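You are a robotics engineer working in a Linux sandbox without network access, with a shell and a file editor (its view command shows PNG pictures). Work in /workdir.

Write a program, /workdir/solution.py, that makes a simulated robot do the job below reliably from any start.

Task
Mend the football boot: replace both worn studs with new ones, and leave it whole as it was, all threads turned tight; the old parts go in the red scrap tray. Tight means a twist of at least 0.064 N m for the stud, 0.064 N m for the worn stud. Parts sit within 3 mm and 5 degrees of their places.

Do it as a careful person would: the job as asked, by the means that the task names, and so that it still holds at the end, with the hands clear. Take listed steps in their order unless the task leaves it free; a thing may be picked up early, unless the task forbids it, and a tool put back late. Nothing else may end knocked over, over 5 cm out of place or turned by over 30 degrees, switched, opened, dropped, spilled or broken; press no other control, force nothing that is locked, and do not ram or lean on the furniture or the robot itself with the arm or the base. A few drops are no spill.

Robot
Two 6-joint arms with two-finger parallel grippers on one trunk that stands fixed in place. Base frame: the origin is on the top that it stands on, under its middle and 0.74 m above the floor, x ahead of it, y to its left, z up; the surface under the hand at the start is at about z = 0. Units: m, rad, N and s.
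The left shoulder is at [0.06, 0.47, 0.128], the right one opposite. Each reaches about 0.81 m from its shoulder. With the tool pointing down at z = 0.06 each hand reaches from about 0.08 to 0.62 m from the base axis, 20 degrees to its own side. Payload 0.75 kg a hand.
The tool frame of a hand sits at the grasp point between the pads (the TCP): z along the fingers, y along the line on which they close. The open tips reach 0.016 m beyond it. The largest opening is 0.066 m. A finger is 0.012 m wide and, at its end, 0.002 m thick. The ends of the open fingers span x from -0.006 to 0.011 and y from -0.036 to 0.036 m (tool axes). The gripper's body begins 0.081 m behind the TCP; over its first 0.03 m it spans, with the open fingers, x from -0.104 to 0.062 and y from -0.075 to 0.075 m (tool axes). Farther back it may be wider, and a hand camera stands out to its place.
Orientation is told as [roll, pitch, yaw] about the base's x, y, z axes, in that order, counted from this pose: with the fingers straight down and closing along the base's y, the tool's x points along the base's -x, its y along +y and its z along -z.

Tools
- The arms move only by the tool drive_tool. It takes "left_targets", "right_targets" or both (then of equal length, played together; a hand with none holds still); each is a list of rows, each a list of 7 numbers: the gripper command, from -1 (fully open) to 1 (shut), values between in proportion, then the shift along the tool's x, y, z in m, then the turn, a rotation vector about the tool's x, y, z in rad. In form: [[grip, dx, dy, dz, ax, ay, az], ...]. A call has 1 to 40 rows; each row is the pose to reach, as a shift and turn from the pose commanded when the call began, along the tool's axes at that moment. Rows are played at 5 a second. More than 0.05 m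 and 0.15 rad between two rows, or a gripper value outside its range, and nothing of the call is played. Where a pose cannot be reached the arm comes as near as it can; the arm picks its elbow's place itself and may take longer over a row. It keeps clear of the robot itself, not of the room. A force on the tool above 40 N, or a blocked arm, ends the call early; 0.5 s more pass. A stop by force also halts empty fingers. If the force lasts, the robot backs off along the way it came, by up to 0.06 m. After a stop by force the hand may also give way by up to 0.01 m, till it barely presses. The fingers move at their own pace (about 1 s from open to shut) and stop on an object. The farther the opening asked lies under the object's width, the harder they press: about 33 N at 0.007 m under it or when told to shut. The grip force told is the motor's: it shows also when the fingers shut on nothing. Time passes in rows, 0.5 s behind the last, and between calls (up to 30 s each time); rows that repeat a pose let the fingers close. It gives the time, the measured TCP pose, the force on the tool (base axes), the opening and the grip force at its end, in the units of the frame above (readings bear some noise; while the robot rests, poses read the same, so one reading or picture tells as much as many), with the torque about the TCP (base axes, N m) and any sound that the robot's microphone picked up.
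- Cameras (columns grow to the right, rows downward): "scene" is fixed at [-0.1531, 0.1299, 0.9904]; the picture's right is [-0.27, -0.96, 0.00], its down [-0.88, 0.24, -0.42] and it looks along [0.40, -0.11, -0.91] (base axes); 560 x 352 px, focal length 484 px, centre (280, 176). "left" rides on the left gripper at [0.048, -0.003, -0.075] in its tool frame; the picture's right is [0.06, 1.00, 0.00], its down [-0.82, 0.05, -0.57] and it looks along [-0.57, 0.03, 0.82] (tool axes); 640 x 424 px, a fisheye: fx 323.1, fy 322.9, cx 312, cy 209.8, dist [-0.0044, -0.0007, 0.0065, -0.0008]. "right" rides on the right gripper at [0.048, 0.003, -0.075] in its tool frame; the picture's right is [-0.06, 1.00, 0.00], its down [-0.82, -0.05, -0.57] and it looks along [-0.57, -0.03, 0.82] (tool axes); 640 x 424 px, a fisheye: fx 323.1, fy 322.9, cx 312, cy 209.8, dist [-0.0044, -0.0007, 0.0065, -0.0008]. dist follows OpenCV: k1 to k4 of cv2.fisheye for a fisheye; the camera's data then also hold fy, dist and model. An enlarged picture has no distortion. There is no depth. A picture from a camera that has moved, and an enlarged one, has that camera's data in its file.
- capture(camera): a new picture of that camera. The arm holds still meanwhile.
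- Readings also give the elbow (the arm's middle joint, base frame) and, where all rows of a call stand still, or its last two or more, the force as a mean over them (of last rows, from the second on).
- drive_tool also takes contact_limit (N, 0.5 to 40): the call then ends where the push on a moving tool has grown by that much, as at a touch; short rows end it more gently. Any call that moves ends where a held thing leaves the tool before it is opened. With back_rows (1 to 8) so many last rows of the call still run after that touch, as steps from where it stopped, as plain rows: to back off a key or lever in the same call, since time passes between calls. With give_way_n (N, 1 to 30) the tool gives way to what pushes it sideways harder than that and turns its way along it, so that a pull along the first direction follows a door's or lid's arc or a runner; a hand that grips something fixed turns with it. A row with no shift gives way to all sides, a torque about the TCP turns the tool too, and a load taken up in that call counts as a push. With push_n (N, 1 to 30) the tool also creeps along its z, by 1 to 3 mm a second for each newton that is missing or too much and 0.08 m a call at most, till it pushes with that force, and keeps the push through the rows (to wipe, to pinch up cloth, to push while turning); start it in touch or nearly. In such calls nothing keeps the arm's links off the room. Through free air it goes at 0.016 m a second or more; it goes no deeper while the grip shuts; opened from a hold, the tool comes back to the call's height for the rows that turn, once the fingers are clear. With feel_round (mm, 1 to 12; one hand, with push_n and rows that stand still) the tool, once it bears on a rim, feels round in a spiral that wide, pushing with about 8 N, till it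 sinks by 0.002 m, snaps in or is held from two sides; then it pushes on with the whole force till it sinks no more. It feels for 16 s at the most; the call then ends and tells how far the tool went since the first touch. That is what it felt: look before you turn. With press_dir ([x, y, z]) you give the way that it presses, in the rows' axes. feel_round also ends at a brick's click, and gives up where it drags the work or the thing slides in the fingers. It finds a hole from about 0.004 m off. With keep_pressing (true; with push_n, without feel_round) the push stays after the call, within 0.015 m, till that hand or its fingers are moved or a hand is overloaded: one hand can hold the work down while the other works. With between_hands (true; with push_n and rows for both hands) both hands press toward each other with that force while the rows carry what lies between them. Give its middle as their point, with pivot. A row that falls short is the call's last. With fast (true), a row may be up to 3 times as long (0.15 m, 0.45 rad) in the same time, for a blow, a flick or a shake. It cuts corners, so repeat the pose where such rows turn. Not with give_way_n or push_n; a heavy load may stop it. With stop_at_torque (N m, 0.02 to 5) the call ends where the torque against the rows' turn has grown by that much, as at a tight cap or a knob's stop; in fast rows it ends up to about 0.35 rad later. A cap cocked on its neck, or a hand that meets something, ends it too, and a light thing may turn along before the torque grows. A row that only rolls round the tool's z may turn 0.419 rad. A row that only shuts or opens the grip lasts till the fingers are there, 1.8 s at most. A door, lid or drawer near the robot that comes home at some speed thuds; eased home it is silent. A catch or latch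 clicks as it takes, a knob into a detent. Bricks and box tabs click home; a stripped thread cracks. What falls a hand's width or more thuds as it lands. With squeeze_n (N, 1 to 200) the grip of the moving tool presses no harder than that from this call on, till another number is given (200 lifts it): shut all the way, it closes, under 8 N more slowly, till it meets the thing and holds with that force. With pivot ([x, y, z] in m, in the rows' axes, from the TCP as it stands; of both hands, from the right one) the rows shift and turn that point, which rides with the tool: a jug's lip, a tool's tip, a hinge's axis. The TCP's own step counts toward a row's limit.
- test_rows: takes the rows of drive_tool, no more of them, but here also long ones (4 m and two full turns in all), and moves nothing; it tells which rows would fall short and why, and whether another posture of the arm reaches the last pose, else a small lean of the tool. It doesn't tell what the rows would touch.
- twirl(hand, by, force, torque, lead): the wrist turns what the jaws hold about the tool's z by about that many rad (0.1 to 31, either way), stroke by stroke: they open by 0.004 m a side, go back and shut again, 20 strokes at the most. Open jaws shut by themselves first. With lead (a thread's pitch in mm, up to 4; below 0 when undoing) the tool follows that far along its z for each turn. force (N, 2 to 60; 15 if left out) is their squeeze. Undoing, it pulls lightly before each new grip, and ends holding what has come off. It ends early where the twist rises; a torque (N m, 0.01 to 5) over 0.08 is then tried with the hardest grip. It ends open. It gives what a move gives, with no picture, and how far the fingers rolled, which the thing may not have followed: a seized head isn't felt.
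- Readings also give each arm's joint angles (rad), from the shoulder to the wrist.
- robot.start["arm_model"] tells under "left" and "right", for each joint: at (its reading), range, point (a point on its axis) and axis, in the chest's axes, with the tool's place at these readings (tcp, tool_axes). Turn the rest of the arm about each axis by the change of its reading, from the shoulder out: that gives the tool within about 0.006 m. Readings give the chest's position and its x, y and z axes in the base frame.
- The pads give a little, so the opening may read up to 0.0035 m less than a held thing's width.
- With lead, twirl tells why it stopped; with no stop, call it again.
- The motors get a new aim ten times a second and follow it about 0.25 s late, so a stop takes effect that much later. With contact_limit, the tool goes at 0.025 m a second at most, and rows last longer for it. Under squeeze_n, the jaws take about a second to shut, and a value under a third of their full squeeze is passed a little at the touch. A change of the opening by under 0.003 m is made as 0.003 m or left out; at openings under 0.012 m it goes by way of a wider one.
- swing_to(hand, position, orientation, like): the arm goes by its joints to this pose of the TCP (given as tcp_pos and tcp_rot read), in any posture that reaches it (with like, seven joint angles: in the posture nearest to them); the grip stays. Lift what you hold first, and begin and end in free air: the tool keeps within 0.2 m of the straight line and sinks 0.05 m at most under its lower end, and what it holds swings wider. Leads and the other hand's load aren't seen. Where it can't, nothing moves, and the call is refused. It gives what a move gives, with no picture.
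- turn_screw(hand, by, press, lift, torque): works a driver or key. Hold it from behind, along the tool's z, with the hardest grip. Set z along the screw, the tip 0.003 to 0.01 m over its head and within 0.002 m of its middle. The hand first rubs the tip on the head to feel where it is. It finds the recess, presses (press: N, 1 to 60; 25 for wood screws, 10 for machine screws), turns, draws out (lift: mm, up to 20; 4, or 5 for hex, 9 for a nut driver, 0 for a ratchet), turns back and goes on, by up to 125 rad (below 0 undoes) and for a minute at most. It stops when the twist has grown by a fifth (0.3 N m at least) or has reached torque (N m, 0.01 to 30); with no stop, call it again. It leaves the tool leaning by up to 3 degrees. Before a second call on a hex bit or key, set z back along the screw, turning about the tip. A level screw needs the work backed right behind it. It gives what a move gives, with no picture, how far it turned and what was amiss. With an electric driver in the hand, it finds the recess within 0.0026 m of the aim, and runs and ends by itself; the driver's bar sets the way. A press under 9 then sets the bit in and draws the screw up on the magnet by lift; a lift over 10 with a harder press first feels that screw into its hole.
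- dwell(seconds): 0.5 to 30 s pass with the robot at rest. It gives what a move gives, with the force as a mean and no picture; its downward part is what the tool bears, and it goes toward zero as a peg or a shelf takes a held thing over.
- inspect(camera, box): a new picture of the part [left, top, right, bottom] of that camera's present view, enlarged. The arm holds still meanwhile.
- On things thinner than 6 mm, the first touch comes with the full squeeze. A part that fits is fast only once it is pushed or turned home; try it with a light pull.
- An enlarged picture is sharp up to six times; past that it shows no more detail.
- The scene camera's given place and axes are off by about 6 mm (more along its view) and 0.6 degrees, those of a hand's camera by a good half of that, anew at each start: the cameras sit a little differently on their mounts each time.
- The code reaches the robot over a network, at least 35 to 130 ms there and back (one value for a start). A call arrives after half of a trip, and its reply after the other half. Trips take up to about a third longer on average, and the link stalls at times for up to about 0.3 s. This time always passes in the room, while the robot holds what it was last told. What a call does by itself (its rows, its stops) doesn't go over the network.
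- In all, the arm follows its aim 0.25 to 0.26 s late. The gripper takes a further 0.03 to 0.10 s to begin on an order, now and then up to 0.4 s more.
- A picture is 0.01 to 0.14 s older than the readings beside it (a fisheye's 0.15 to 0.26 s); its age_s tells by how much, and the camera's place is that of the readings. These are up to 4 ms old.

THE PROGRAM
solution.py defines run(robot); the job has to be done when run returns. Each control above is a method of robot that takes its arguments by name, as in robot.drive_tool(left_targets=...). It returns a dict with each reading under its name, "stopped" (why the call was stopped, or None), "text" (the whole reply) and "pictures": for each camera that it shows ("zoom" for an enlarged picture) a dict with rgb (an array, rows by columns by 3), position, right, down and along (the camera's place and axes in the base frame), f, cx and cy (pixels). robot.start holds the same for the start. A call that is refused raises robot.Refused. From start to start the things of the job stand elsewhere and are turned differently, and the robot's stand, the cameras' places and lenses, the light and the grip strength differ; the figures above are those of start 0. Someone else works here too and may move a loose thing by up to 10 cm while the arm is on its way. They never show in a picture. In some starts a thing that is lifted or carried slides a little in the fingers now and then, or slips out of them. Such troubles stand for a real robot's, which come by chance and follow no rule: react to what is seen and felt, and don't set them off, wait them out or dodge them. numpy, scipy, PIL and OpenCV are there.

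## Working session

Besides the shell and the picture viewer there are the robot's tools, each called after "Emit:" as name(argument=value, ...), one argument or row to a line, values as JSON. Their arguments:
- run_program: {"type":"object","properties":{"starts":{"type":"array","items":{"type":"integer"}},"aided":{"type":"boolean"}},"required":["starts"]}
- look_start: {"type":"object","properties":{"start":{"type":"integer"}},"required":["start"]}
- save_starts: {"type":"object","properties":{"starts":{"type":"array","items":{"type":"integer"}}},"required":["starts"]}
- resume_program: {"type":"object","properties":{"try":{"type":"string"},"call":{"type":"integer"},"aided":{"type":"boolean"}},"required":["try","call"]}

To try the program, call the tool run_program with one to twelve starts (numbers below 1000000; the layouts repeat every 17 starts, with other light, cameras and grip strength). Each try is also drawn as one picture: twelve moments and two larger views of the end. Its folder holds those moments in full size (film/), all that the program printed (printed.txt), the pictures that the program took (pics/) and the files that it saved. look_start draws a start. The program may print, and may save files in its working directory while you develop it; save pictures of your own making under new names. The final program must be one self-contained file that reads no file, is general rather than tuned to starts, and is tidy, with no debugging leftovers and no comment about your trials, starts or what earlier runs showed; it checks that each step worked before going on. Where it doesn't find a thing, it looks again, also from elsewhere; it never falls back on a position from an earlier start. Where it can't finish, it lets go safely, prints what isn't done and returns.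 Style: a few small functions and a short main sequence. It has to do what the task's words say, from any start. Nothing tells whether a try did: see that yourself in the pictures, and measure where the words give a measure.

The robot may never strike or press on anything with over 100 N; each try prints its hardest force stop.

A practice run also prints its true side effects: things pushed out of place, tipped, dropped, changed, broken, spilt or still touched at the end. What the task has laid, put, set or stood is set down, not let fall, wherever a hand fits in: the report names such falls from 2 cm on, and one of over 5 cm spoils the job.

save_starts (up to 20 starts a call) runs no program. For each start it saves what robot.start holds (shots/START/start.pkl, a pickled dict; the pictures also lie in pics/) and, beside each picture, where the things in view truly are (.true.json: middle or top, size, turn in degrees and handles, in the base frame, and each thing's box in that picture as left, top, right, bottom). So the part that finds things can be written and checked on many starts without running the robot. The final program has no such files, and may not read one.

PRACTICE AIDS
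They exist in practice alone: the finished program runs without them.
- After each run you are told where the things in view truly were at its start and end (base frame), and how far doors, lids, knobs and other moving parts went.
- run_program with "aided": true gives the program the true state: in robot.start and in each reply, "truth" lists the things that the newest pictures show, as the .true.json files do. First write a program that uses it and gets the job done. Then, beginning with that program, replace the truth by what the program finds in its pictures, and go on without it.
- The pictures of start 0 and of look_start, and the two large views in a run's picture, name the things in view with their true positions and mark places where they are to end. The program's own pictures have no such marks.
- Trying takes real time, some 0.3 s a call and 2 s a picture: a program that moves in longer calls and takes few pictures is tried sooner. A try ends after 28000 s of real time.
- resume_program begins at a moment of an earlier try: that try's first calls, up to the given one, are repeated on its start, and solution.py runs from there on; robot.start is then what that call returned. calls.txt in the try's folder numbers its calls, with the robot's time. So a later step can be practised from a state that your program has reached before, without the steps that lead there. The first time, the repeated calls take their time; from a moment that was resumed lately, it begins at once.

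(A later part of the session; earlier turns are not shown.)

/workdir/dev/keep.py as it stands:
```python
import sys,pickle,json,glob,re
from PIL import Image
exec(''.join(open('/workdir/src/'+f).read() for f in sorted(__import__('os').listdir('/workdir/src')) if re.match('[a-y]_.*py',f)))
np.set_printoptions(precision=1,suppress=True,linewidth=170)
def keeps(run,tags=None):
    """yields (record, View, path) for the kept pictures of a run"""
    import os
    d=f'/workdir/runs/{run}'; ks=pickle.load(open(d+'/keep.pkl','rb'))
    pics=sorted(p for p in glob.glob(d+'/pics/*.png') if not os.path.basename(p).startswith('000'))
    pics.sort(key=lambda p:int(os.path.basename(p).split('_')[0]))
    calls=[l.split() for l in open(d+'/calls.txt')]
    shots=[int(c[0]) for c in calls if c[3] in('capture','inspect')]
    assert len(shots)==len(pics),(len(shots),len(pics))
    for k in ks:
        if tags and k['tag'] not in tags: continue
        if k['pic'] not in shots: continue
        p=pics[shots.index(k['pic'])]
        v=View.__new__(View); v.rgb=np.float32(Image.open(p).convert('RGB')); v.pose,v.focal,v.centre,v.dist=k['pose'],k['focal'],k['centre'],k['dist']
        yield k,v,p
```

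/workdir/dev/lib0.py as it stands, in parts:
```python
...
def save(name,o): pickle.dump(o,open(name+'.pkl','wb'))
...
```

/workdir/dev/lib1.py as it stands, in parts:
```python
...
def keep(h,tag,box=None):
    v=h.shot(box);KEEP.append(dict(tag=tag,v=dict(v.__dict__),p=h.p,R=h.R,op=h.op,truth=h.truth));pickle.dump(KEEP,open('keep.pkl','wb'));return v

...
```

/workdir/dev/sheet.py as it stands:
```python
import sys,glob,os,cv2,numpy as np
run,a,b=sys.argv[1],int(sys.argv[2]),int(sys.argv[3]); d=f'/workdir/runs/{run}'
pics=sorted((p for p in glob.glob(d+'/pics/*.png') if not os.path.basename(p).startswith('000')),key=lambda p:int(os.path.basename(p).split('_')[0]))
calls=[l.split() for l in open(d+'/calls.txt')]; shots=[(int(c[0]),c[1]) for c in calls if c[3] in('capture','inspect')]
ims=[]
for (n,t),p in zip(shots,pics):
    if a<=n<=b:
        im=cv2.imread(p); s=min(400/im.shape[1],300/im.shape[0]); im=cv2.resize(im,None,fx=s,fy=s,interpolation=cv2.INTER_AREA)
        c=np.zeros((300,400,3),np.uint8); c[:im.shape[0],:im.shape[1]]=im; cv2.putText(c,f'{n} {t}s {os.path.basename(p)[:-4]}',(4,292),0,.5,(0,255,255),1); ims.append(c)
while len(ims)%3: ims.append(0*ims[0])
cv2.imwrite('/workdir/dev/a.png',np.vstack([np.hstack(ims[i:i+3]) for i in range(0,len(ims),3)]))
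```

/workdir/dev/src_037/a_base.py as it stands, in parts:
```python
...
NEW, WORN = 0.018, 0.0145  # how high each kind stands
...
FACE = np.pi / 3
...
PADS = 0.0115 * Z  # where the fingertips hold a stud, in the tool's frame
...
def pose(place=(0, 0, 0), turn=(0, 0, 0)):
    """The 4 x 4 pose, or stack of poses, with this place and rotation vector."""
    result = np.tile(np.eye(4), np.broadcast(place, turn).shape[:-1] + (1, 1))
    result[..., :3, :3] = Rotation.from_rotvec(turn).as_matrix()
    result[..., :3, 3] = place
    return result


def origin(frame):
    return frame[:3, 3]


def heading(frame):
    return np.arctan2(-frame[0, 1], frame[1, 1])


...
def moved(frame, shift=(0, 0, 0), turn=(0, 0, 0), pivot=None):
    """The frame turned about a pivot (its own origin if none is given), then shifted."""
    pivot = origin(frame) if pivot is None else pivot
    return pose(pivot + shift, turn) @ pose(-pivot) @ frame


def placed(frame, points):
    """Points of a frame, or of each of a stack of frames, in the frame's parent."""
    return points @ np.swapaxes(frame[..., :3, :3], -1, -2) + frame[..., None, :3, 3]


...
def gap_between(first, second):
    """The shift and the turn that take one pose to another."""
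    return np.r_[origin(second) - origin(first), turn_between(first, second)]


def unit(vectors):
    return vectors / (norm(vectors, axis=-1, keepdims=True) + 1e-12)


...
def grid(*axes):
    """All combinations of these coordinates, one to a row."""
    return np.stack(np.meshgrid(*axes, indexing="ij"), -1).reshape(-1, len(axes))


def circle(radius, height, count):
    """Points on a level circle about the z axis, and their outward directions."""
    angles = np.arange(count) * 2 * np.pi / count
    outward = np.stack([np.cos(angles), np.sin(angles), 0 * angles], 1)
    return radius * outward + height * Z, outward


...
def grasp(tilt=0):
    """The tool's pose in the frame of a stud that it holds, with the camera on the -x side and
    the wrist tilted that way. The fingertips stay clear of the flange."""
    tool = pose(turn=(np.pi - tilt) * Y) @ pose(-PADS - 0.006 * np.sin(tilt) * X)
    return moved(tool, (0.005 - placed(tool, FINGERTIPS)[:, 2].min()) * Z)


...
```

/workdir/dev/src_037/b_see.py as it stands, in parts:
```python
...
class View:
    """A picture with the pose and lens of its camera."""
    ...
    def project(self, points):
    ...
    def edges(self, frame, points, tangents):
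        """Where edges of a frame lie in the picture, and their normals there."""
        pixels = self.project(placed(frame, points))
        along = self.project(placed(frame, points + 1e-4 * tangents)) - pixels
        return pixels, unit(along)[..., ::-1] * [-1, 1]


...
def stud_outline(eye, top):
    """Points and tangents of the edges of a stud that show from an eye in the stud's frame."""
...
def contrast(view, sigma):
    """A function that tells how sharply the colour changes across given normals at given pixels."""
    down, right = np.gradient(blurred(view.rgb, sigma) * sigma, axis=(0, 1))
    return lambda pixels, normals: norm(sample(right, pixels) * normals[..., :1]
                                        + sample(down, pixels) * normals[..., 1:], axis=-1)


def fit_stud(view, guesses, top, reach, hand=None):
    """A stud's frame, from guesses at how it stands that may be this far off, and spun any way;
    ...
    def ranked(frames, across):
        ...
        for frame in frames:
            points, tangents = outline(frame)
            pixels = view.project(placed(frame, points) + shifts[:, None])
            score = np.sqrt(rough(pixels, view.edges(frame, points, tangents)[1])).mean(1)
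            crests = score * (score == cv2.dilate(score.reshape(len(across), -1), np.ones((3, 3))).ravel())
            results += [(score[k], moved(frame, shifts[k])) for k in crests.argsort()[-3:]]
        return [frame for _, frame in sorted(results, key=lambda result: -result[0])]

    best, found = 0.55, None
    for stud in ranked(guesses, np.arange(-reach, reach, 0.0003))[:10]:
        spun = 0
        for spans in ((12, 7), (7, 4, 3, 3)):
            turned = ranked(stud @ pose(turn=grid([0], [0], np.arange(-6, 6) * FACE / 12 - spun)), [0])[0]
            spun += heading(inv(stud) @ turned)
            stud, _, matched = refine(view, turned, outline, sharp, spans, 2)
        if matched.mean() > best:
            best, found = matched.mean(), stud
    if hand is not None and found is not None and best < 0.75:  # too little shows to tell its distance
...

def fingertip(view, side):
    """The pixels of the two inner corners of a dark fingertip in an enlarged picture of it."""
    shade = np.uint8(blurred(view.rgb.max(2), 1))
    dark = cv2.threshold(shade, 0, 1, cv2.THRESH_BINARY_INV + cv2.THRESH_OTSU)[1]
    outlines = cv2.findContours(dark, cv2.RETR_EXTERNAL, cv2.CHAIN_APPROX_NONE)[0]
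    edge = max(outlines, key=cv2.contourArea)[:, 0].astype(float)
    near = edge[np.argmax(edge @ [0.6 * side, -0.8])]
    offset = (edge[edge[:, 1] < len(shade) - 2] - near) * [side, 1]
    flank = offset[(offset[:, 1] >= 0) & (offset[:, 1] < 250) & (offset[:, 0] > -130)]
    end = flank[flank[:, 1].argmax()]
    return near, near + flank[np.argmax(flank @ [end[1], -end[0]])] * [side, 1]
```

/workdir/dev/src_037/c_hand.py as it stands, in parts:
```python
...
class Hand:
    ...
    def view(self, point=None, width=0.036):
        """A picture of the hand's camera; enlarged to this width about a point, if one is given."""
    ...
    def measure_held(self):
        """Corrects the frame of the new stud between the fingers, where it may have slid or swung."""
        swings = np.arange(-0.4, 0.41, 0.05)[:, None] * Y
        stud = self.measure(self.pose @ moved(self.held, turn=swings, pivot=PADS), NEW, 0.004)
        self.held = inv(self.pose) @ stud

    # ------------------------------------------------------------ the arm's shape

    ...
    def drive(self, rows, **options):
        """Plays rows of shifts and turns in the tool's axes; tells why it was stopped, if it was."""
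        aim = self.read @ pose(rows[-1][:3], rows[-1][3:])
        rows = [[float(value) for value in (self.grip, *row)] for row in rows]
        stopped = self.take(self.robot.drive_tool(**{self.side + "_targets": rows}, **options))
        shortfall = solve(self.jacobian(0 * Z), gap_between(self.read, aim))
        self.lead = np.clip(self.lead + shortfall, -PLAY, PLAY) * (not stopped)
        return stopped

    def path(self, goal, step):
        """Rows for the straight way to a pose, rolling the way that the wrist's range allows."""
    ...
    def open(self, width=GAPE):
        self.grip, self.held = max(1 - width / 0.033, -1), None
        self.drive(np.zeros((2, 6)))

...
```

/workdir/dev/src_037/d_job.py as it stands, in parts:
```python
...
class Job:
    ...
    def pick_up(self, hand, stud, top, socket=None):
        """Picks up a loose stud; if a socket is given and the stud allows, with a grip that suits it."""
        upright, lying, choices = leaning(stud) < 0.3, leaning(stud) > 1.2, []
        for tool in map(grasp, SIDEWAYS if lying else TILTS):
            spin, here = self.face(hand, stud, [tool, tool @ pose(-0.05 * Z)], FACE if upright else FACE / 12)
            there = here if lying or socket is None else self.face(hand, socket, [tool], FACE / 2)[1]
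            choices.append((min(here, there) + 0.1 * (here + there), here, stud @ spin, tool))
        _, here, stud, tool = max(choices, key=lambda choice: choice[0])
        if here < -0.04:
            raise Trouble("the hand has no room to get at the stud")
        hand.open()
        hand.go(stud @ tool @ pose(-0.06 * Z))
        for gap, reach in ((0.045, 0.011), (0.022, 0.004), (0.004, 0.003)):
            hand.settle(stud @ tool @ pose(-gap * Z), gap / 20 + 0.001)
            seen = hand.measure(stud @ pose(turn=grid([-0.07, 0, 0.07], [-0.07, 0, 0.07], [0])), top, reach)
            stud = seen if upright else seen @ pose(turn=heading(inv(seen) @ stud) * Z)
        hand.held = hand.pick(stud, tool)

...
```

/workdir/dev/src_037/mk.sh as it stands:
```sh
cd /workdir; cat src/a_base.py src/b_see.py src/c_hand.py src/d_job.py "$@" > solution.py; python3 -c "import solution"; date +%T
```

```bash
cd /workdir; python3 dev/sheet.py 037_start115 820 909; awk '$1>=818 && $1<=910' runs/037_start115/calls.txt | tr '\n' ';' | sed 's/drive_tool/D/g; s/ s / /g; s/dwell/w/g; s/capture/C/g; s/inspect/Z/g'
```

```text
818 1151.8 C;819 1155.9 D;820 1156.9 D;821 1158.0 w;822 1158.0 C;823 1159.5 w;824 1159.6 Z;825 1164.0 D;826 1165.0 D;827 1165.9 D;828 1166.9 D;829 1167.9 w;830 1168.0 C;831 1169.3 D;832 1170.2 D;833 1171.2 D;834 1172.2 D;835 1173.2 w;836 1173.3 C;837 1174.4 w;838 1174.5 Z;839 1178.5 D;840 1179.5 D;841 1180.5 D;842 1181.5 D;843 1182.4 D;844 1183.5 w;845 1183.5 C;846 1184.7 w;847 1184.8 Z;848 1189.2 w;849 1189.2 Z;850 1194.3 w;851 1194.4 Z;852 1200.8 D;853 1202.9 D;854 1204.1 D;855 1205.8 D;856 1206.8 D;857 1207.8 D;858 1208.8 w;859 1208.9 C;860 1210.2 w;861 1210.2 Z;862 1215.2 D;863 1216.4 D;864 1217.3 D;865 1218.3 D;866 1219.4 D;867 1220.4 w;868 1221.4 D;869 1222.4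 w;870 1223.6 D;871 1225.0 D;872 1226.0 w;873 1226.1 Z;874 1229.8 D;875 1233.2 D;876 1234.2 w;877 1234.3 C;878 1238.4 D;879 1241.6 D;880 1242.6 D;881 1243.6 w;882 1243.7 C;883 1245.2 w;884 1245.2 Z;885 1249.8 D;886 1250.9 w;887 1251.0 C;888 1252.0 D;889 1253.0 D;890 1254.0 D;891 1254.9 D;892 1255.9 D;893 1257.0 w;894 1257.0 C;895 1258.2 w;896 1258.2 Z;897 1262.2 D;898 1263.2 D;899 1264.2 w;900 1264.3 C;901 1265.4 w;902 1265.5 Z;903 1269.7 D;904 1270.8 D;905 1272.2 D;906 1273.2 D;907 1278.3 D;908 1281.9 D;909 1283.0 w;910 1283.0 C;
```

View /workdir/dev/a.png

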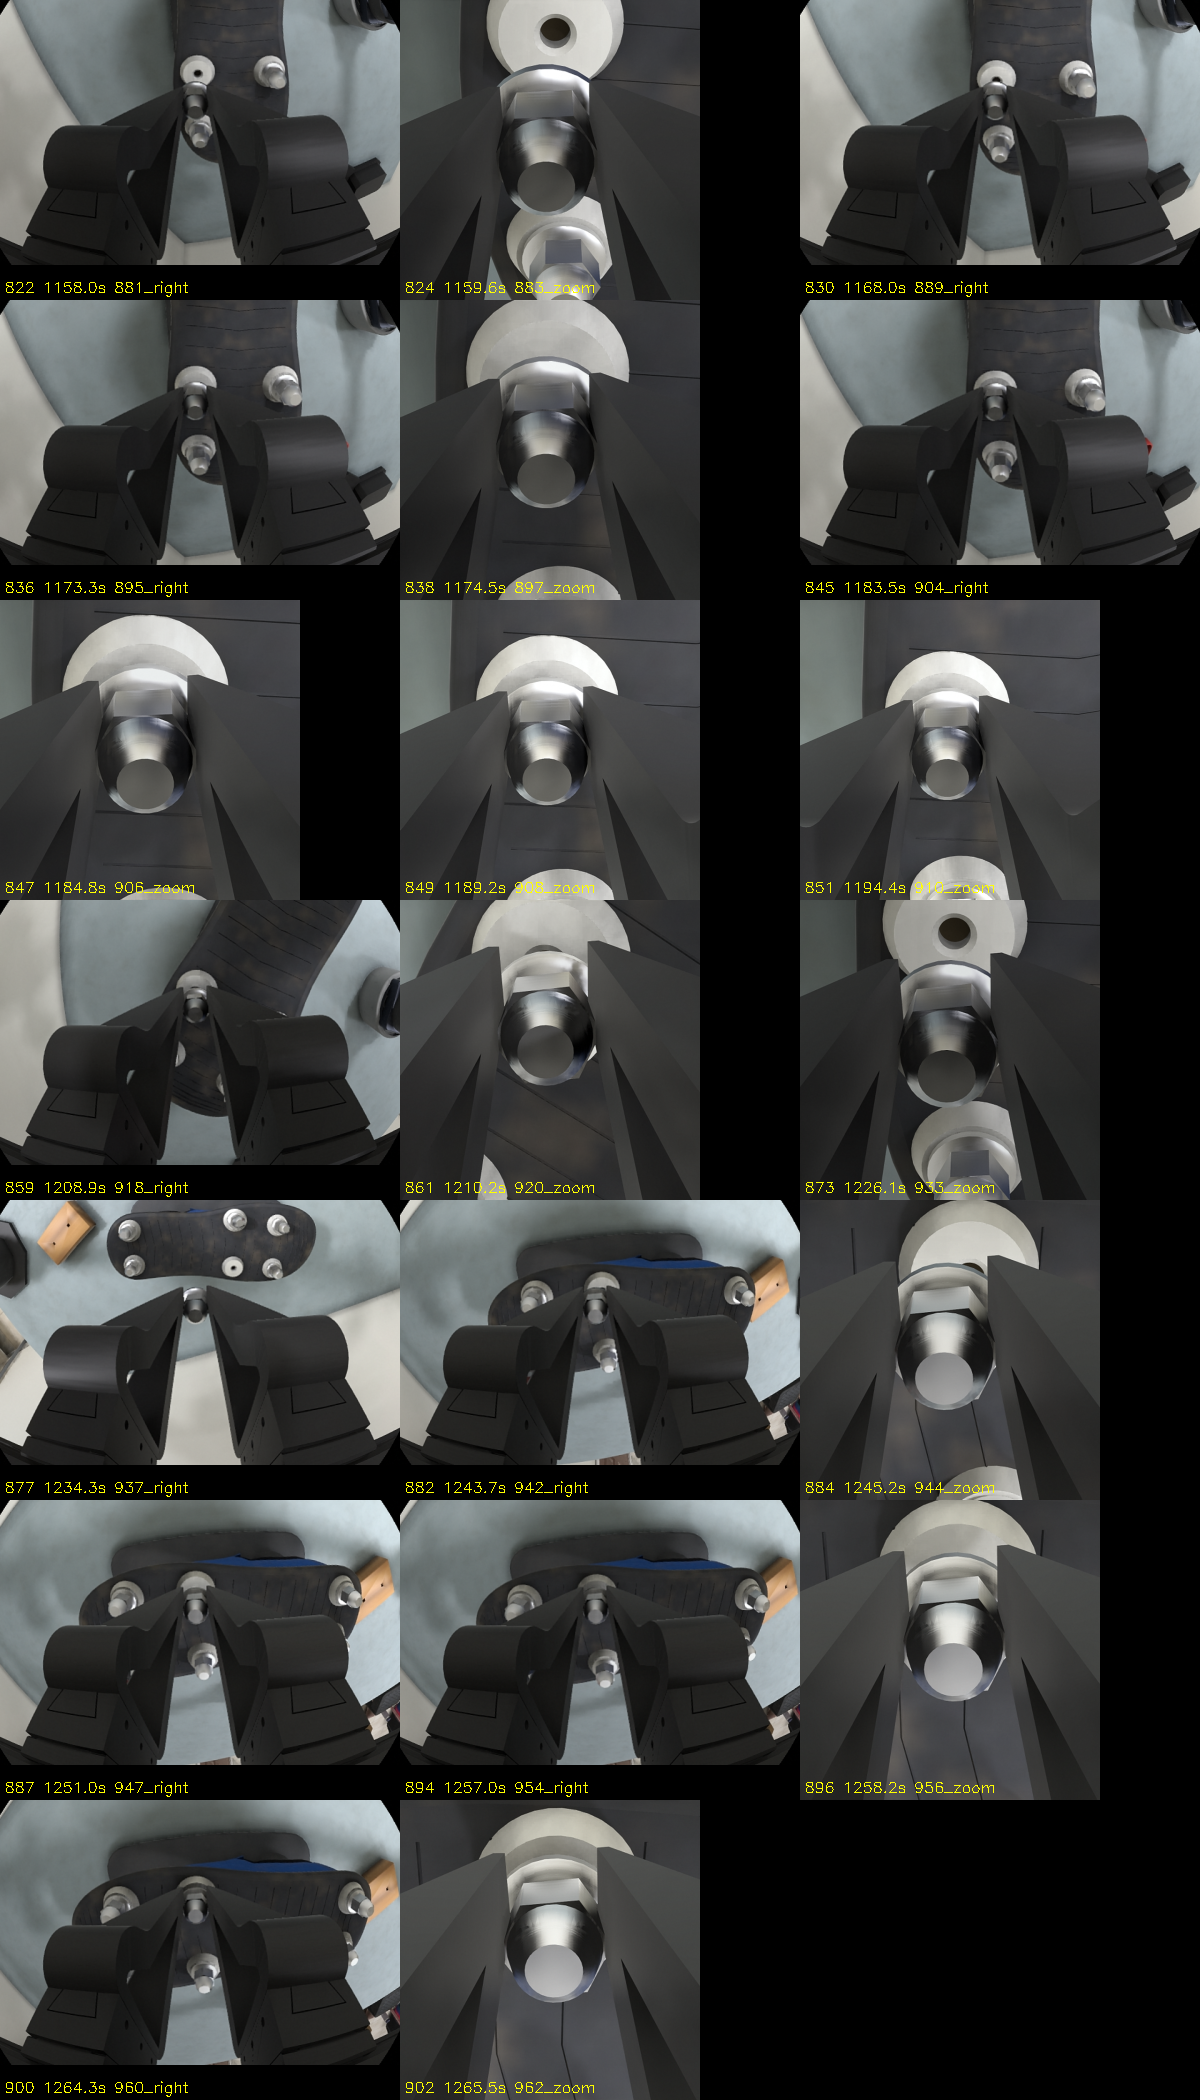

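```bash
cd /workdir; nproc; cat > dev/t44.py <<'E'
exec(open('dev/keep.py').read())
from multiprocessing import Pool
class H: pass
def load(p):
    j=json.load(open(p[:-3]+'json')); j['rgb']=np.array(Image.open(p).convert('RGB')); return View(j)
_refine=refine; Q=[0]
def refine(*a):
    r=_refine(*a)
    if len(a[4])==4: Q[0]=max(Q[0],r[2].mean())
    return r
d='runs/037_start115/pics/'
cam=pose([0.048,0.003,-0.075],Rotation.from_matrix(np.transpose([[-0.06,1,0],[-0.82,-0.05,-0.57],[-0.57,-0.03,0.82]])).as_rotvec())
def handpose(p): return load(d+p).pose@inv(cam)
h=H(); h.pose=handpose('895_right.png'); v=load(d+'897_zoom.png')
g=inv(grasp()); sw=np.arange(-0.4,0.41,0.05)[:,None]*Y
s=fit_stud(v,h.pose@moved(g,turn=sw,pivot=PADS),NEW,0.009); held=inv(h.pose)@s; print(origin(held)*1e3,Q)
off=pose(origin(held)*[1,1,0]); held=inv(off)@held
cases=[]
for p,z,reach in (('895_right.png','897_zoom.png',.004),('904_right.png','906_zoom.png',.004),('904_right.png','908_zoom.png',.007),('904_right.png','910_zoom.png',.01)):
    h.pose=handpose(p)@off; v=load(d+z); Q[0]=0; G=h.pose@moved(held,turn=sw,pivot=PADS)
    s=fit_stud(v,G,NEW,reach,h); cases.append((d+z,v.pose,v.focal,v.centre,G,reach,h.pose))
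    print(z,'%.2f'%Q[0],None if s is None else gap_between(held,inv(h.pose)@s)*[1e3,1e3,1e3,57,57,57])
pickle.dump(cases,open('dev/c115.pkl','wb'))
E
python3 dev/t44.py
```

```text
2Traceback (most recent call last):
  File "/workdir/dev/t44.py", line 16, in <module>
    s=fit_stud(v,h.pose@moved(g,turn=sw,pivot=PADS),NEW,0.009); held=inv(h.pose)@s; print(origin(held)*1e3,Q)
                                                                     ~~~~~~~~~~~^~
ValueError: matmul: Input operand 1 does not have enough dimensions (has 0, gufunc core with signature (n?,k),(k,m?)->(n?,m?) requires 1)
```

```bash
cd /workdir; python3 - <<'E'
s=open('dev/t44.py').read()
s=s.replace("s=fit_stud(v,h.pose@moved(g,turn=sw,pivot=PADS),NEW,0.009); held=inv(h.pose)@s; print(origin(held)*1e3,Q)\noff=pose(origin(held)*[1,1,0]); held=inv(off)@held",
"""mid=origin(h.pose@g@pose(NEW/2*Z)); ray=v.pose[:3,2]; c=origin(v.pose)+ray*norm(mid-origin(v.pose))
pre=inv(h.pose)@moved(h.pose,c-mid); h.pose=h.pose@pre
s=fit_stud(v,h.pose@moved(g,turn=sw,pivot=PADS),NEW,0.004); held=inv(h.pose)@s; print(origin(pre)*1e3,origin(held)*1e3,Q)
off=pose(origin(held)*[1,1,0]); held=inv(off)@held; off=pre@off""")
open('dev/t44.py','w').write(s)
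E
python3 dev/t44.py
```

```text
Traceback (most recent call last):
  File "/workdir/dev/t44.py", line 18, in <module>
    s=fit_stud(v,h.pose@moved(g,turn=sw,pivot=PADS),NEW,0.004); held=inv(h.pose)@s; print(origin(pre)*1e3,origin(held)*1e3,Q)
                                                                     ~~~~~~~~~~~^~
ValueError: matmul: Input operand 1 does not have enough dimensions (has 0, gufunc core with signature (n?,k),(k,m?)->(n?,m?) requires 1)
```

```bash
cd /workdir; cat runs/037_start115/pics/895_right.json; echo; cat runs/037_start115/pics/897_zoom.json; echo; python3 - <<'E'
src=open('dev/t44.py').read().split("s=fit_stud(v,h.pose@moved(g,turn=sw,pivot=PADS),NEW,0.004)")[0]
exec(src)
print(h.pose.round(2), origin(pre)*1e3)
G=h.pose@moved(g,turn=sw,pivot=PADS)
print(fit_stud(v,G,NEW,0.004),Q)
im=np.uint8(v.rgb).copy()
pts,_=stud_outline(origin(inv(G[8])@v.pose),NEW)
for x,y in v.project(placed(G[8],pts)): cv2.circle(im,(int(round(x)),int(round(y))),1,(255,0,0),-1)
Image.fromarray(im).save('dev/a.png')
E
```

```text
{"position": [0.2587, -0.029, 0.2572], "right": [-0.9377, 0.3435, 0.0536], "down": [0.313, 0.767, 0.5602], "along": [0.1514, 0.542, -0.8266], "f": 323.1, "cx": 312.0, "cy": 209.8, "fy": 322.9, "dist": [-0.0044, -0.0007, 0.0065, -0.0008], "model": "fisheye", "age_s": 0.175}
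{"position": [0.2587, -0.029, 0.2569], "right": [-0.9377, 0.3435, 0.0537], "down": [0.3132, 0.7673, 0.5596], "along": [0.1511, 0.5415, -0.827], "f": 1646.5, "cx": 308.8, "cy": 533.9, "age_s": 0.199}
[[-0.3 -1.  -0.1  0.3]
 [-1.   0.3  0.   0. ]
 [ 0.   0.1 -1.   0.2]
 [ 0.   0.   0.   1. ]] [-8.2 -0.2 -5.1]
None [np.float64(0.2119205298013245)]
```

View /workdir/dev/a.png

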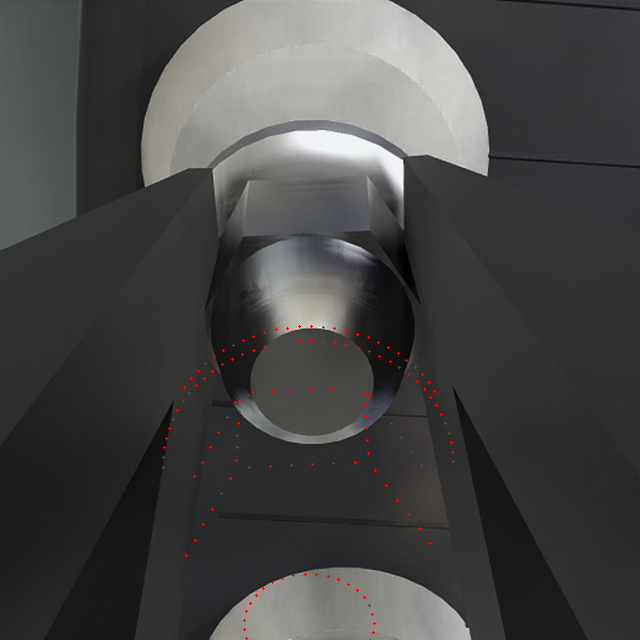

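```bash
cd /workdir; sed -i 's/ray=v.pose\[:3,2\];/ray=v.pose[:3,:3]@unit(np.r_[(np.array([320,320])-v.centre)\/v.focal,1]);/' dev/t44.py; python3 dev/t44.py
```

```text
Traceback (most recent call last):
  File "/workdir/dev/t44.py", line 18, in <module>
    s=fit_stud(v,h.pose@moved(g,turn=sw,pivot=PADS),NEW,0.004); held=inv(h.pose)@s; print(origin(pre)*1e3,origin(held)*1e3,Q)
                                                                     ~~~~~~~~~~~^~
ValueError: matmul: Input operand 1 does not have enough dimensions (has 0, gufunc core with signature (n?,k),(k,m?)->(n?,m?) requires 1)
```

```bash
cd /workdir; python3 - <<'E'
src=open('dev/t44.py').read().split("s=fit_stud(v,h.pose@moved(g,turn=sw,pivot=PADS),NEW,0.004)")[0]
exec(src)
print(origin(pre)*1e3)
G=h.pose@moved(g,turn=sw,pivot=PADS)
for dz in (-0.012,-0.008,-0.004,0,0.004,0.008):
    Q[0]=0; hh=H(); hh.pose=moved(h.pose,ray*dz); s=fit_stud(v,hh.pose@moved(g,turn=sw,pivot=PADS),NEW,0.004,hh); print(dz,Q, None if s is None else origin(inv(h.pose)@s)*1e3)
E
```

```text
[2.6 1.2 1.5]
-0.012 [np.float64(0.6699029126213593)] [ 5.3 -0.1  9.5]
-0.008 [np.float64(0.5)] None
-0.004 [np.float64(0.5142857142857142)] None
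0 [np.float64(0.5104166666666666)] None
0.004 [np.float64(0.5294117647058824)] None
0.008 [np.float64(0.7708333333333334)] [-2.2 -0.5 25.8]
```

```bash
cd /workdir; sed -i 's/ray\*norm(mid-origin(v.pose))/ray*(norm(mid-origin(v.pose))+0.007)/' dev/t44.py; cat >> dev/t44.py <<'E'
ims=[]
for (p,vp,f,c,G,reach,hp) in cases[:2]:
    v=load(p); h.pose=hp
    def outline(frame):
        points, tangents = stud_outline(origin(inv(frame) @ v.pose), NEW)
        clear = np.abs(placed(inv(hp) @ frame, points)[:, 1]) < 0.0055
        return points[clear], tangents[clear]
    s,pts,m=_refine(v,G[8],outline,contrast(v,1.3),(7,4,3,3),2); im=np.uint8(255*(v.rgb/255)**.7)
    print(m.mean(),gap_between(inv(hp)@G[8],inv(hp)@s)*[1e3,1e3,1e3,57,57,57])
    for (x,y),ok in zip(v.project(placed(s,pts)),m): cv2.circle(im,(int(round(x)),int(round(y))),1,(0,255,0) if ok else (255,0,0),-1)
    ims.append(im[60:520,130:500])
Image.fromarray(cv2.resize(np.hstack(ims),None,fx=1.5,fy=1.5)).save('dev/a.png')
E
python3 dev/t44.py
```

```text
[-0.6  1.1  7.7] [ 0.9 -0.4 19.7] [np.float64(0.7019867549668874)]
897_zoom.png 0.79 [ 0.1  0.  -0.1 -0.1  0.2 22.2]
906_zoom.png 0.45 None
908_zoom.png 0.55 None
910_zoom.png 0.52 None
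0.8584905660377359 [-0.  0.  0. -0.  0. -0.]
0.5631067961165048 [ 0.1  0.4 -1.2 -1.   0.4 -1.2]
```

View /workdir/dev/a.png

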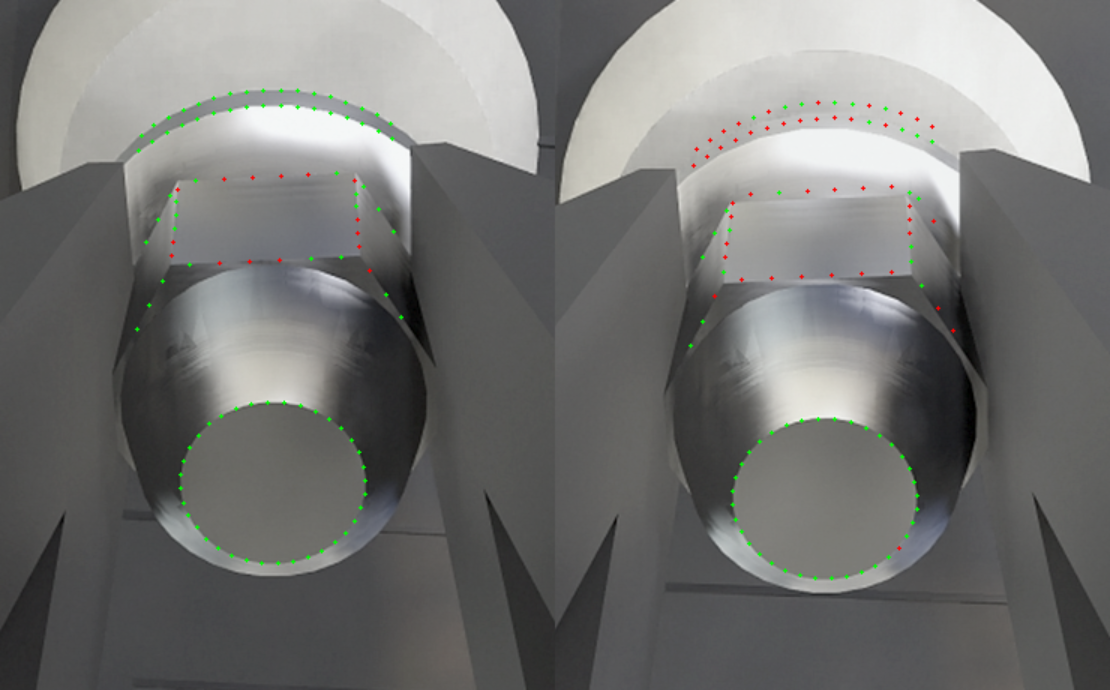

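```bash
cd /workdir; python3 - <<'E'
s=open('src/b_see.py').read()
a=s.index("    best, found = 0.55, None\n"); b=s.index("def fingertip")
new='''    best, found, across = 0, None, np.arange(-reach, reach, 0.0003)
    for stud in ranked(guesses, across)[:10]:
        spun = 0
        for spans in ((12, 7), (7, 4, 3, 3)):
            turned = ranked(stud @ pose(turn=grid([0], [0], np.arange(-6, 6) * FACE / 12 - spun)), [0])[0]
            spun += heading(inv(stud) @ turned)
            stud, _, matched = refine(view, turned, outline, sharp, spans, 2)
        if matched.mean() > best:
            best, found = matched.mean(), stud
    if hand is not None and 0.42 < best < 0.72:  # against a white boss too little shows to tell more than a shift
        return ranked([hand.pose @ hand.held], across)[0]
    return found if best > 0.55 else None


'''
open('src/b_see.py','w').write(s[:a]+new+s[b:])
s=open('src/c_hand.py').read()
old="        self.held = inv(self.pose) @ stud\n\n    # ---"
new="        self.held = spun_like(inv(self.pose) @ stud, self.held)\n\n    # ---"
assert old in s; open('src/c_hand.py','w').write(s.replace(old,new))
s=open('src/d_job.py').read()
old="seen @ pose(turn=heading(inv(seen) @ stud) * Z)"
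assert old in s; open('src/d_job.py','w').write(s.replace(old,"spun_like(seen, stud)"))
s=open('src/a_base.py').read()
old="def placed(frame, points):"
new='''def spun_like(frame, other):
    """The frame, spun about its own z till it faces the way that another does."""
    return frame @ pose(turn=heading(inv(frame) @ other) * Z)


def placed(frame, points):'''
open('src/a_base.py','w').write(s.replace(old,new))
E
cat > dev/t45.py <<'E'
exec(open('dev/keep.py').read())
import os
def shift_only(view,old,hp,reach):
    rough=contrast(view,3); across=np.arange(-reach,reach,0.0003)
    points,tangents=stud_outline(origin(inv(old)@view.pose),NEW); c=np.abs(placed(inv(hp)@old,points)[:,1])<0.0055; points,tangents=points[c],tangents[c]
    shifts=grid(across,across)@view.pose[:3,:2].T
    score=np.sqrt(rough(view.project(placed(old,points)+shifts[:,None]),view.edges(old,points,tangents)[1])).mean(1)
    return moved(old,shifts[score.argmax()])
rows=[]
for d in sorted(glob.glob('runs/0[23][3469]_start*')):
    if not os.path.exists(d+'/keep.pkl') or d[5:8] in ('024','026','036'): continue
    for k,v,p in keeps(d[5:],['stud']):
        if k['hand'] is None: continue
        hp=k['hand']; old=k['guesses'][8]; s=shift_only(v,old,hp,k['reach'])
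        if k['out'] is None: print('none',d[5:],k['pic'],'%.2f'%k['q']) if k['q']>.36 else 0; continue
        e=origin(s)-origin(k['out']); o=origin(old)-origin(k['out'])
        spin=np.degrees(heading(inv(old)@k['out']))
        rows.append((k['q'],norm(e[:2])*1e3,e[2]*1e3,norm(o[:2])*1e3,spin,norm(origin(s)-origin(old))*1e3))
        if k['q']<.75: print(d[5:],k['pic'],'q%.2f'%k['q'],'shift',origin(inv(old)@s)*1e3,'full',origin(inv(old)@k['out'])*1e3,'spin%.0f'%spin)
a=np.array(rows); g=a[a[:,0]>=.75]; print(len(a),len(g))
for n,c in (('shift-only lateral err',g[:,1]),('z err',abs(g[:,2])),('unchanged lateral err',g[:,3]),('spin',abs(g[:,4]))): print(n,np.percentile(c,[50,90,97,100]))
E
python3 dev/t45.py
```

```text
023_start11 751 q0.56 shift [-0.3 -0.1 -0.2] full [-1.6 -0.1  3.2] spin-1
none 023_start19 775 0.50
none 023_start19 777 0.50
none 023_start19 779 0.54
023_start6 757 q0.55 shift [-0.3  0.2 -0.2] full [-1.5  0.3  3.7] spin-1
023_start8 300 q0.73 shift [ 0.4 -0.4  0.3] full [ 0.5 -0.3  0.6] spin-24
none 023_start8 310 0.55
023_start8 312 q0.62 shift [ 0.2 -0.   0.1] full [0.5 0.2 0.7] spin-1
029_start14 305 q0.65 shift [0.2 0.5 0.1] full [-0.7  0.4  2.2] spin-0
029_start22 782 q0.61 shift [-0.6 -0.4 -0.4] full [-2.  -0.1  3.5] spin1
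029_start31 289 q0.63 shift [-0.1 -0.1 -0.1] full [-1.1 -0.   2.3] spin0
none 033_start33 536 0.37
none 033_start33 538 0.38
none 033_start33 540 0.41
033_start33 548 q0.59 shift [-2.3 -0.2 -3.3] full [-0.4 -0.6 -1.6] spin-0
033_start33 554 q0.61 shift [-1.8 -0.2 -2.6] full [-0.6 -0.3  0. ] spin0
033_start33 564 q0.55 shift [ 0.1 -0.1  0.2] full [ 0.1 -0.5 -0. ] spin-1
033_start33 575 q0.65 shift [-0.2  0.2 -0.3] full [-1.2  0.4  0.8] spin0
033_start8 577 q0.64 shift [-0.6 -0.1 -0.4] full [-1.1 -0.4  1. ] spin0
033_start8 583 q0.61 shift [ 0.6 -0.5  0.4] full [ 1.  -0.7 -0.2] spin-0
033_start8 592 q0.62 shift [-0.1 -0.1 -0.1] full [-0.3  0.   0.7] spin-0
033_start8 601 q0.58 shift [-0.1  0.2 -0.1] full [ 0.2  0.2 -0.6] spin1
034_start11 847 q0.60 shift [-0.3  0.5 -0.2] full [-1.5  0.6  3.5] spin-1
345 329
shift-only lateral err [0.2 0.7 1.2 1.9]
z err [0.2 0.9 1.6 5.1]
unchanged lateral err [0.5 1.3 1.6 2.5]
spin [ 0.1  0.8  1.9 32.7]
```

```bash
cd /workdir; python3 - <<'E'
s=open('src/b_see.py').read()
a=s.index("    best, found, across = 0"); b=s.index("def fingertip")
new='''    best, found = 0, None
    for stud in ranked(guesses, np.arange(-reach, reach, 0.0003))[:10]:
        spun = 0
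        for spans in ((12, 7), (7, 4, 3, 3)):
            turned = ranked(stud @ pose(turn=grid([0], [0], np.arange(-6, 6) * FACE / 12 - spun)), [0])[0]
            spun += heading(inv(stud) @ turned)
            stud, _, matched = refine(view, turned, outline, sharp, spans, 2)
        if matched.mean() > best:
            best, found = matched.mean(), stud
    if hand is not None and 0.42 < best < 0.72:  # over a white boss the flange fades: go by the stud's top
        before, now = (origin(frame @ pose(top * Z)) for frame in (hand.pose @ hand.held, found))
        sight = unit(now - origin(view.pose))
        return moved(hand.pose @ hand.held, now - before - sight * (sight @ (now - before)))
    return found if best > 0.55 else None


'''
open('src/b_see.py','w').write(s[:a]+new+s[b:])
E
cat > dev/t46.py <<'E'
exec(open('dev/keep.py').read())
class H: pass
_refine=refine; Q=[0]
def refine(*a):
    r=_refine(*a)
    if len(a[4])==4: Q[0]=max(Q[0],r[2].mean())
    return r
ims=[]
def test(name,v,G,reach,hp):
    h=H(); h.pose=hp; h.held=inv(hp)@G[8]; Q[0]=0; s=fit_stud(v,G,NEW,reach,h)
    print(name,'q%.2f'%Q[0],None if s is None else origin(inv(G[8])@s)*1e3)
    im=np.uint8(255*(v.rgb/255)**.7)
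    if s is not None:
        pts,_=stud_outline(origin(inv(s)@v.pose),NEW)
        for x,y in v.project(placed(s,pts)): cv2.circle(im,(int(round(x)),int(round(y))),2,(255,0,0),-1)
    im=cv2.resize(im[60:560,90:550],(276,300),interpolation=cv2.INTER_AREA); cv2.putText(im,name,(2,292),0,.5,(255,255,0),1); ims.append(im)
for run,pics in (('023_start11',[751]),('023_start19',[775]),('023_start6',[757]),('023_start8',[310,312]),('029_start14',[305]),('029_start22',[782]),('033_start33',[536,540,548,554,575]),('033_start8',[577,601]),('034_start11',[847,853,857])):
    for k,v,p in keeps(run,['stud']):
        if k['pic'] in pics: test(f"{run[:3]}_{run[9:]} {k['pic']}",v,k['guesses'],k['reach'],k['hand'])
for (p,vp,f,c,G,reach,hp) in pickle.load(open('dev/c115.pkl','rb'))[1:]:
    j=json.load(open(p[:-3]+'json')); j['rgb']=np.array(Image.open(p).convert('RGB')); test('115 '+p[-12:-9],View(j),G,reach,hp)
while len(ims)%5: ims.append(0*ims[0])
Image.fromarray(np.vstack([np.hstack(ims[i:i+5]) for i in range(0,len(ims),5)])).save('dev/a.png')
E
python3 dev/t46.py
```

```text
023_11 751 q0.56 [-0.2 -0.1 -0.1]
023_19 775 q0.50 [-3.5 -0.4 -1.8]
023_6 757 q0.55 [-0.2  0.3 -0.1]
023_8 310 q0.55 [ 0.2 -0.3  0.1]
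023_8 312 q0.62 [ 0.3 -0.2  0.1]
029_14 305 q0.65 [0.3 0.4 0.2]
029_22 782 q0.61 [-0.3 -0.4 -0.1]
033_33 536 q0.37 None
033_33 540 q0.41 None
033_33 548 q0.59 [-1.1 -0.4 -1.2]
033_33 554 q0.61 [-0.3 -0.3 -0.3]
033_33 575 q0.65 [-0.   0.2 -0.1]
033_8 577 q0.64 [-0.4  0.2 -0.2]
033_8 601 q0.58 [-0.1  0.1 -0.1]
034_11 847 q0.60 [-0.   0.5 -0. ]
034_11 853 q0.28 None
034_11 857 q0.33 None
115 906 q0.45 [0.8 0.1 0.5]
115 908 q0.55 [0.9 0.1 0.5]
115 910 q0.52 [0.8 0.  0.5]
```

View /workdir/dev/a.png

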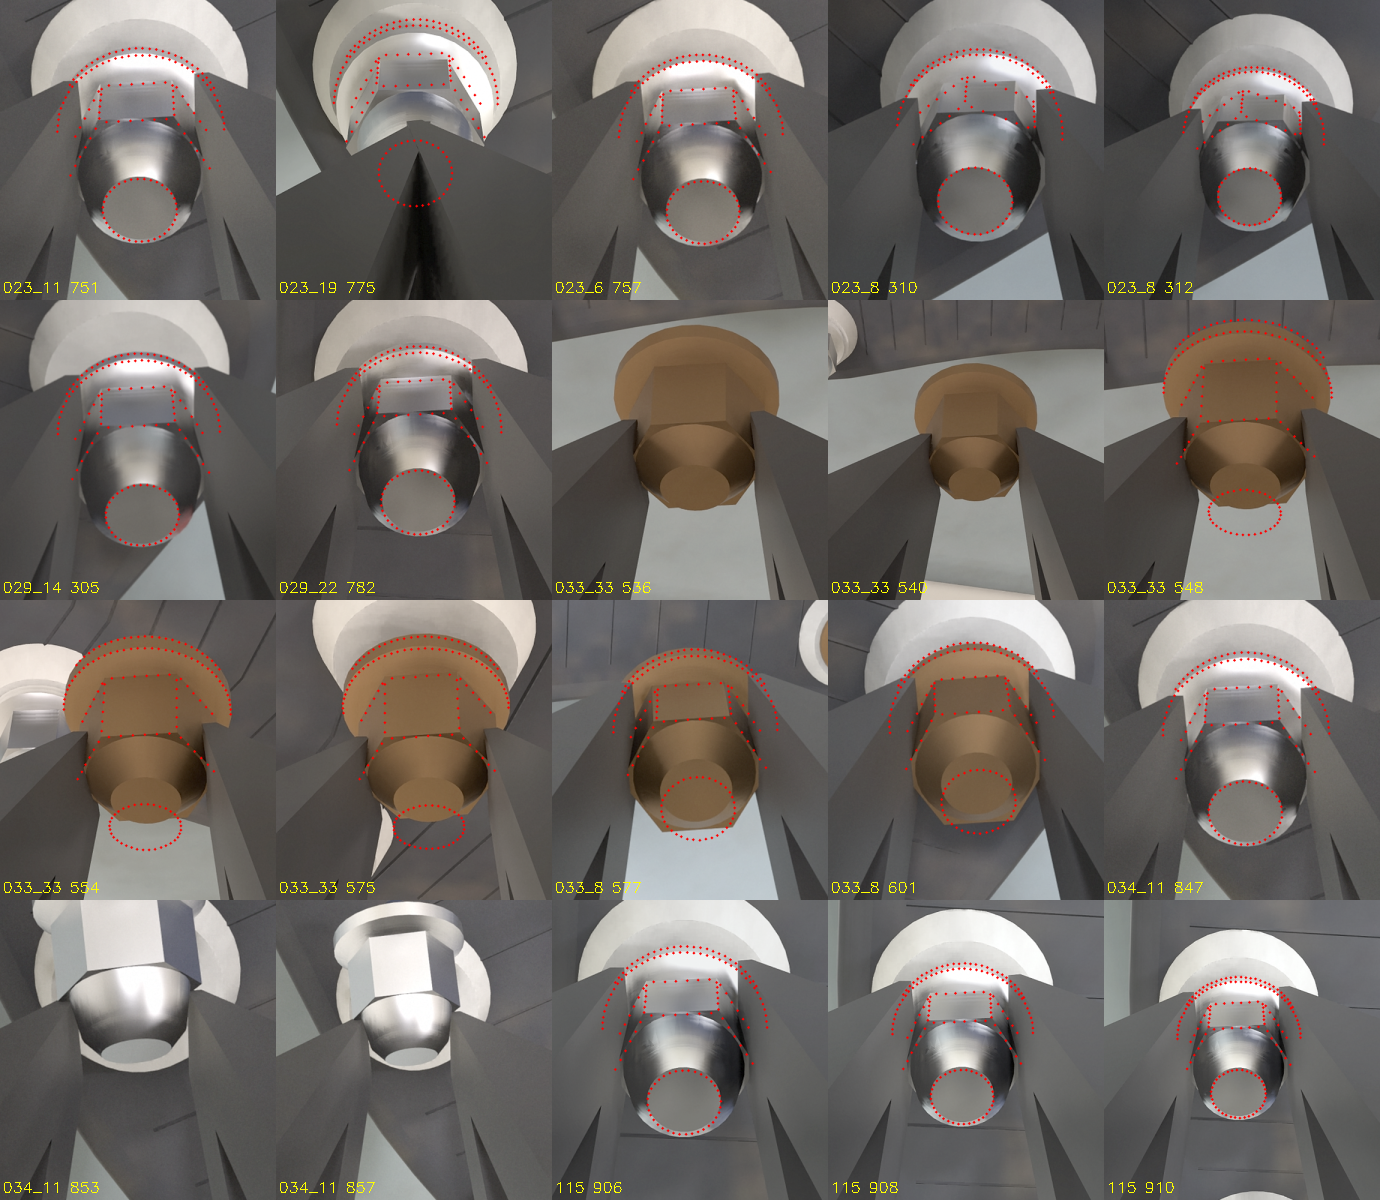

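```bash
cd /workdir; for r in "033_start33 490 536" "033_start8 530 577"; do set -- $r; awk -F'#' -v a=$2 -v b=$3 '{split($2,x,"]"); if (x[1]>=a && x[1]<=b) print}' runs/$1/log.txt | grep -v "settle\|nudge\|level" | cut -c1-250; echo; done
```

```text
[686 #493]    sockets nnwnnn
[693 #500] ?  stud fit failed, share 0.19 reach 0.0025 n3
[697 #502] ?  stud fit failed, share 0.24 reach 0.0055 n3
[702 #504]    seated h5.0 off[-6.2  4.6] spin119.6 q0.68 raw [ 0.  -0.  -0.1] ax[-0.2 -0.1] yaw-0.0 [('w', ([396., -41., 157.]), -65.0, 0)]
[710 #509] ?  stud fit failed, share 0.21 reach 0.0025 n3
[715 #511] ?  stud fit failed, share 0.27 reach 0.0055 n3
[719 #513]    seated h5.0 off[-6.3  4.9] spin119.6 q0.67 raw [-0.3  0.   0.4] ax[-0.3  0.1] yaw-0.0 [('w', ([396., -41., 157.]), -65.0, 0)]
[730 #522]    shut 12.1 [-1.4, -1.2, -0.7]
[732 #523]    picked, lifted [-0.   0.1  8.6] op 12.1
[733 #525] == done unseat f[371  52  74]-65/0 s[ 288 -186   37]-76/0 s[433 -30 154]-65/0 s[339  54 154]-65/0 s[ 300 -235   37]-76/0 s[320 100 154]-65/0 s[369 123 154]-65/0 w[397 -41 166]-66/0 w[390  78 152]-65/0 s[ 294 -210   15]-76/0 r[315 336  13]-
[733 #525] ?? TROUBLE ('the new stud has missed its socket',) f[371  52  74]-65/0 s[ 288 -186   37]-76/0 s[433 -30 154]-65/0 s[339  54 154]-65/0 s[ 300 -235   37]-76/0 s[320 100 154]-65/0 s[369 123 154]-65/0 w[397 -41 166]-66/0 w[390  78 152]-65/0 s[
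[738 #530]    withdrew [-0.7 -0.2 28.6]
[738 #530] == begin fetch
[738 #530] == done fetch f[371  52  74]-65/0 s[ 288 -186   37]-76/0 s[433 -30 154]-65/0 s[339  54 154]-65/0 s[ 300 -235   37]-76/0 s[320 100 154]-65/0 s[369 123 154]-65/0 w[397 -41 196]-66/0 w[390  78 152]-65/0 s[ 294 -210   15]-76/0 r[315 336  13]-1
[738 #530] == begin insert
[742 #534]    sockets n.wnnn
[744 #536] ?  stud fit failed, share 0.37 reach 0.0040 n17

[781 #534]    sockets nnwnnn
[792 #541] ?  stud fit failed, share 0.37 reach 0.0025 n3
[796 #543] ?  stud fit failed, share 0.27 reach 0.0055 n3
[801 #545]    seated h5.0 off[-8.   4.1] spin-119.8 q0.57 raw [-0.2  0.1  0.7] ax[-0.5 -0.1] yaw0.0 [('w', ([161.,   3., 157.]), 104.0, 0)]
[807 #550] ?  stud fit failed, share 0.20 reach 0.0025 n3
[812 #552] ?  stud fit failed, share 0.21 reach 0.0055 n3
[816 #554]    seated h5.0 off[-8.1  4. ] spin-119.8 q0.65 raw [-0.2  0.   0.4] ax[-0.8 -0.2] yaw-0.0 [('w', ([161.,   3., 157.]), 104.0, 0)]
[828 #563]    shut 12.2 [0.3, -1.5, -0.3]
[829 #564]    picked, lifted [-0.   0.8 10. ] op 12.2
[830 #566] == done unseat f[240  54  74]-136/0 s[ 313 -195   37]-75/0 s[181 -31 154]-136/0 s[231  85 154]-136/0 s[ 326 -244   37]-75/0 s[269 118 154]-136/0 s[306  79 154]-136/0 w[163   4 168]104/3 w[270  44 152]-136/0 r[318 338  13]-102/0 s[ 319 -220
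[830 #566] ?? TROUBLE ('the new stud has missed its socket',) f[240  54  74]-136/0 s[ 313 -195   37]-75/0 s[181 -31 154]-136/0 s[231  85 154]-136/0 s[ 326 -244   37]-75/0 s[269 118 154]-136/0 s[306  79 154]-136/0 w[163   4 168]104/3 w[270  44 152]-13
[836 #571]    withdrew [-0.8 -0.6 33.2]
[836 #571] == begin fetch
[836 #571] == done fetch f[240  54  74]-136/0 s[ 313 -195   37]-75/0 s[181 -31 154]-136/0 s[231  85 154]-136/0 s[ 326 -244   37]-75/0 s[269 118 154]-136/0 s[306  79 154]-136/0 w[162   2 202]105/3 w[270  44 152]-136/0 r[318 338  13]-102/0 s[ 319 -220 
[836 #571] == begin insert
[844 #575]    sockets n.wnnn
[846 #577]    held [ 1.1 -0.9 20.3] ax[-0.3  1.9] yaw-0.1 op12.2 q0.64 in boot [ 44.8  11.  273.2] ax[ 6.  10.5] yaw91.0 [('w', ([215.,  15., 277.]), -44.0, 12)]
```

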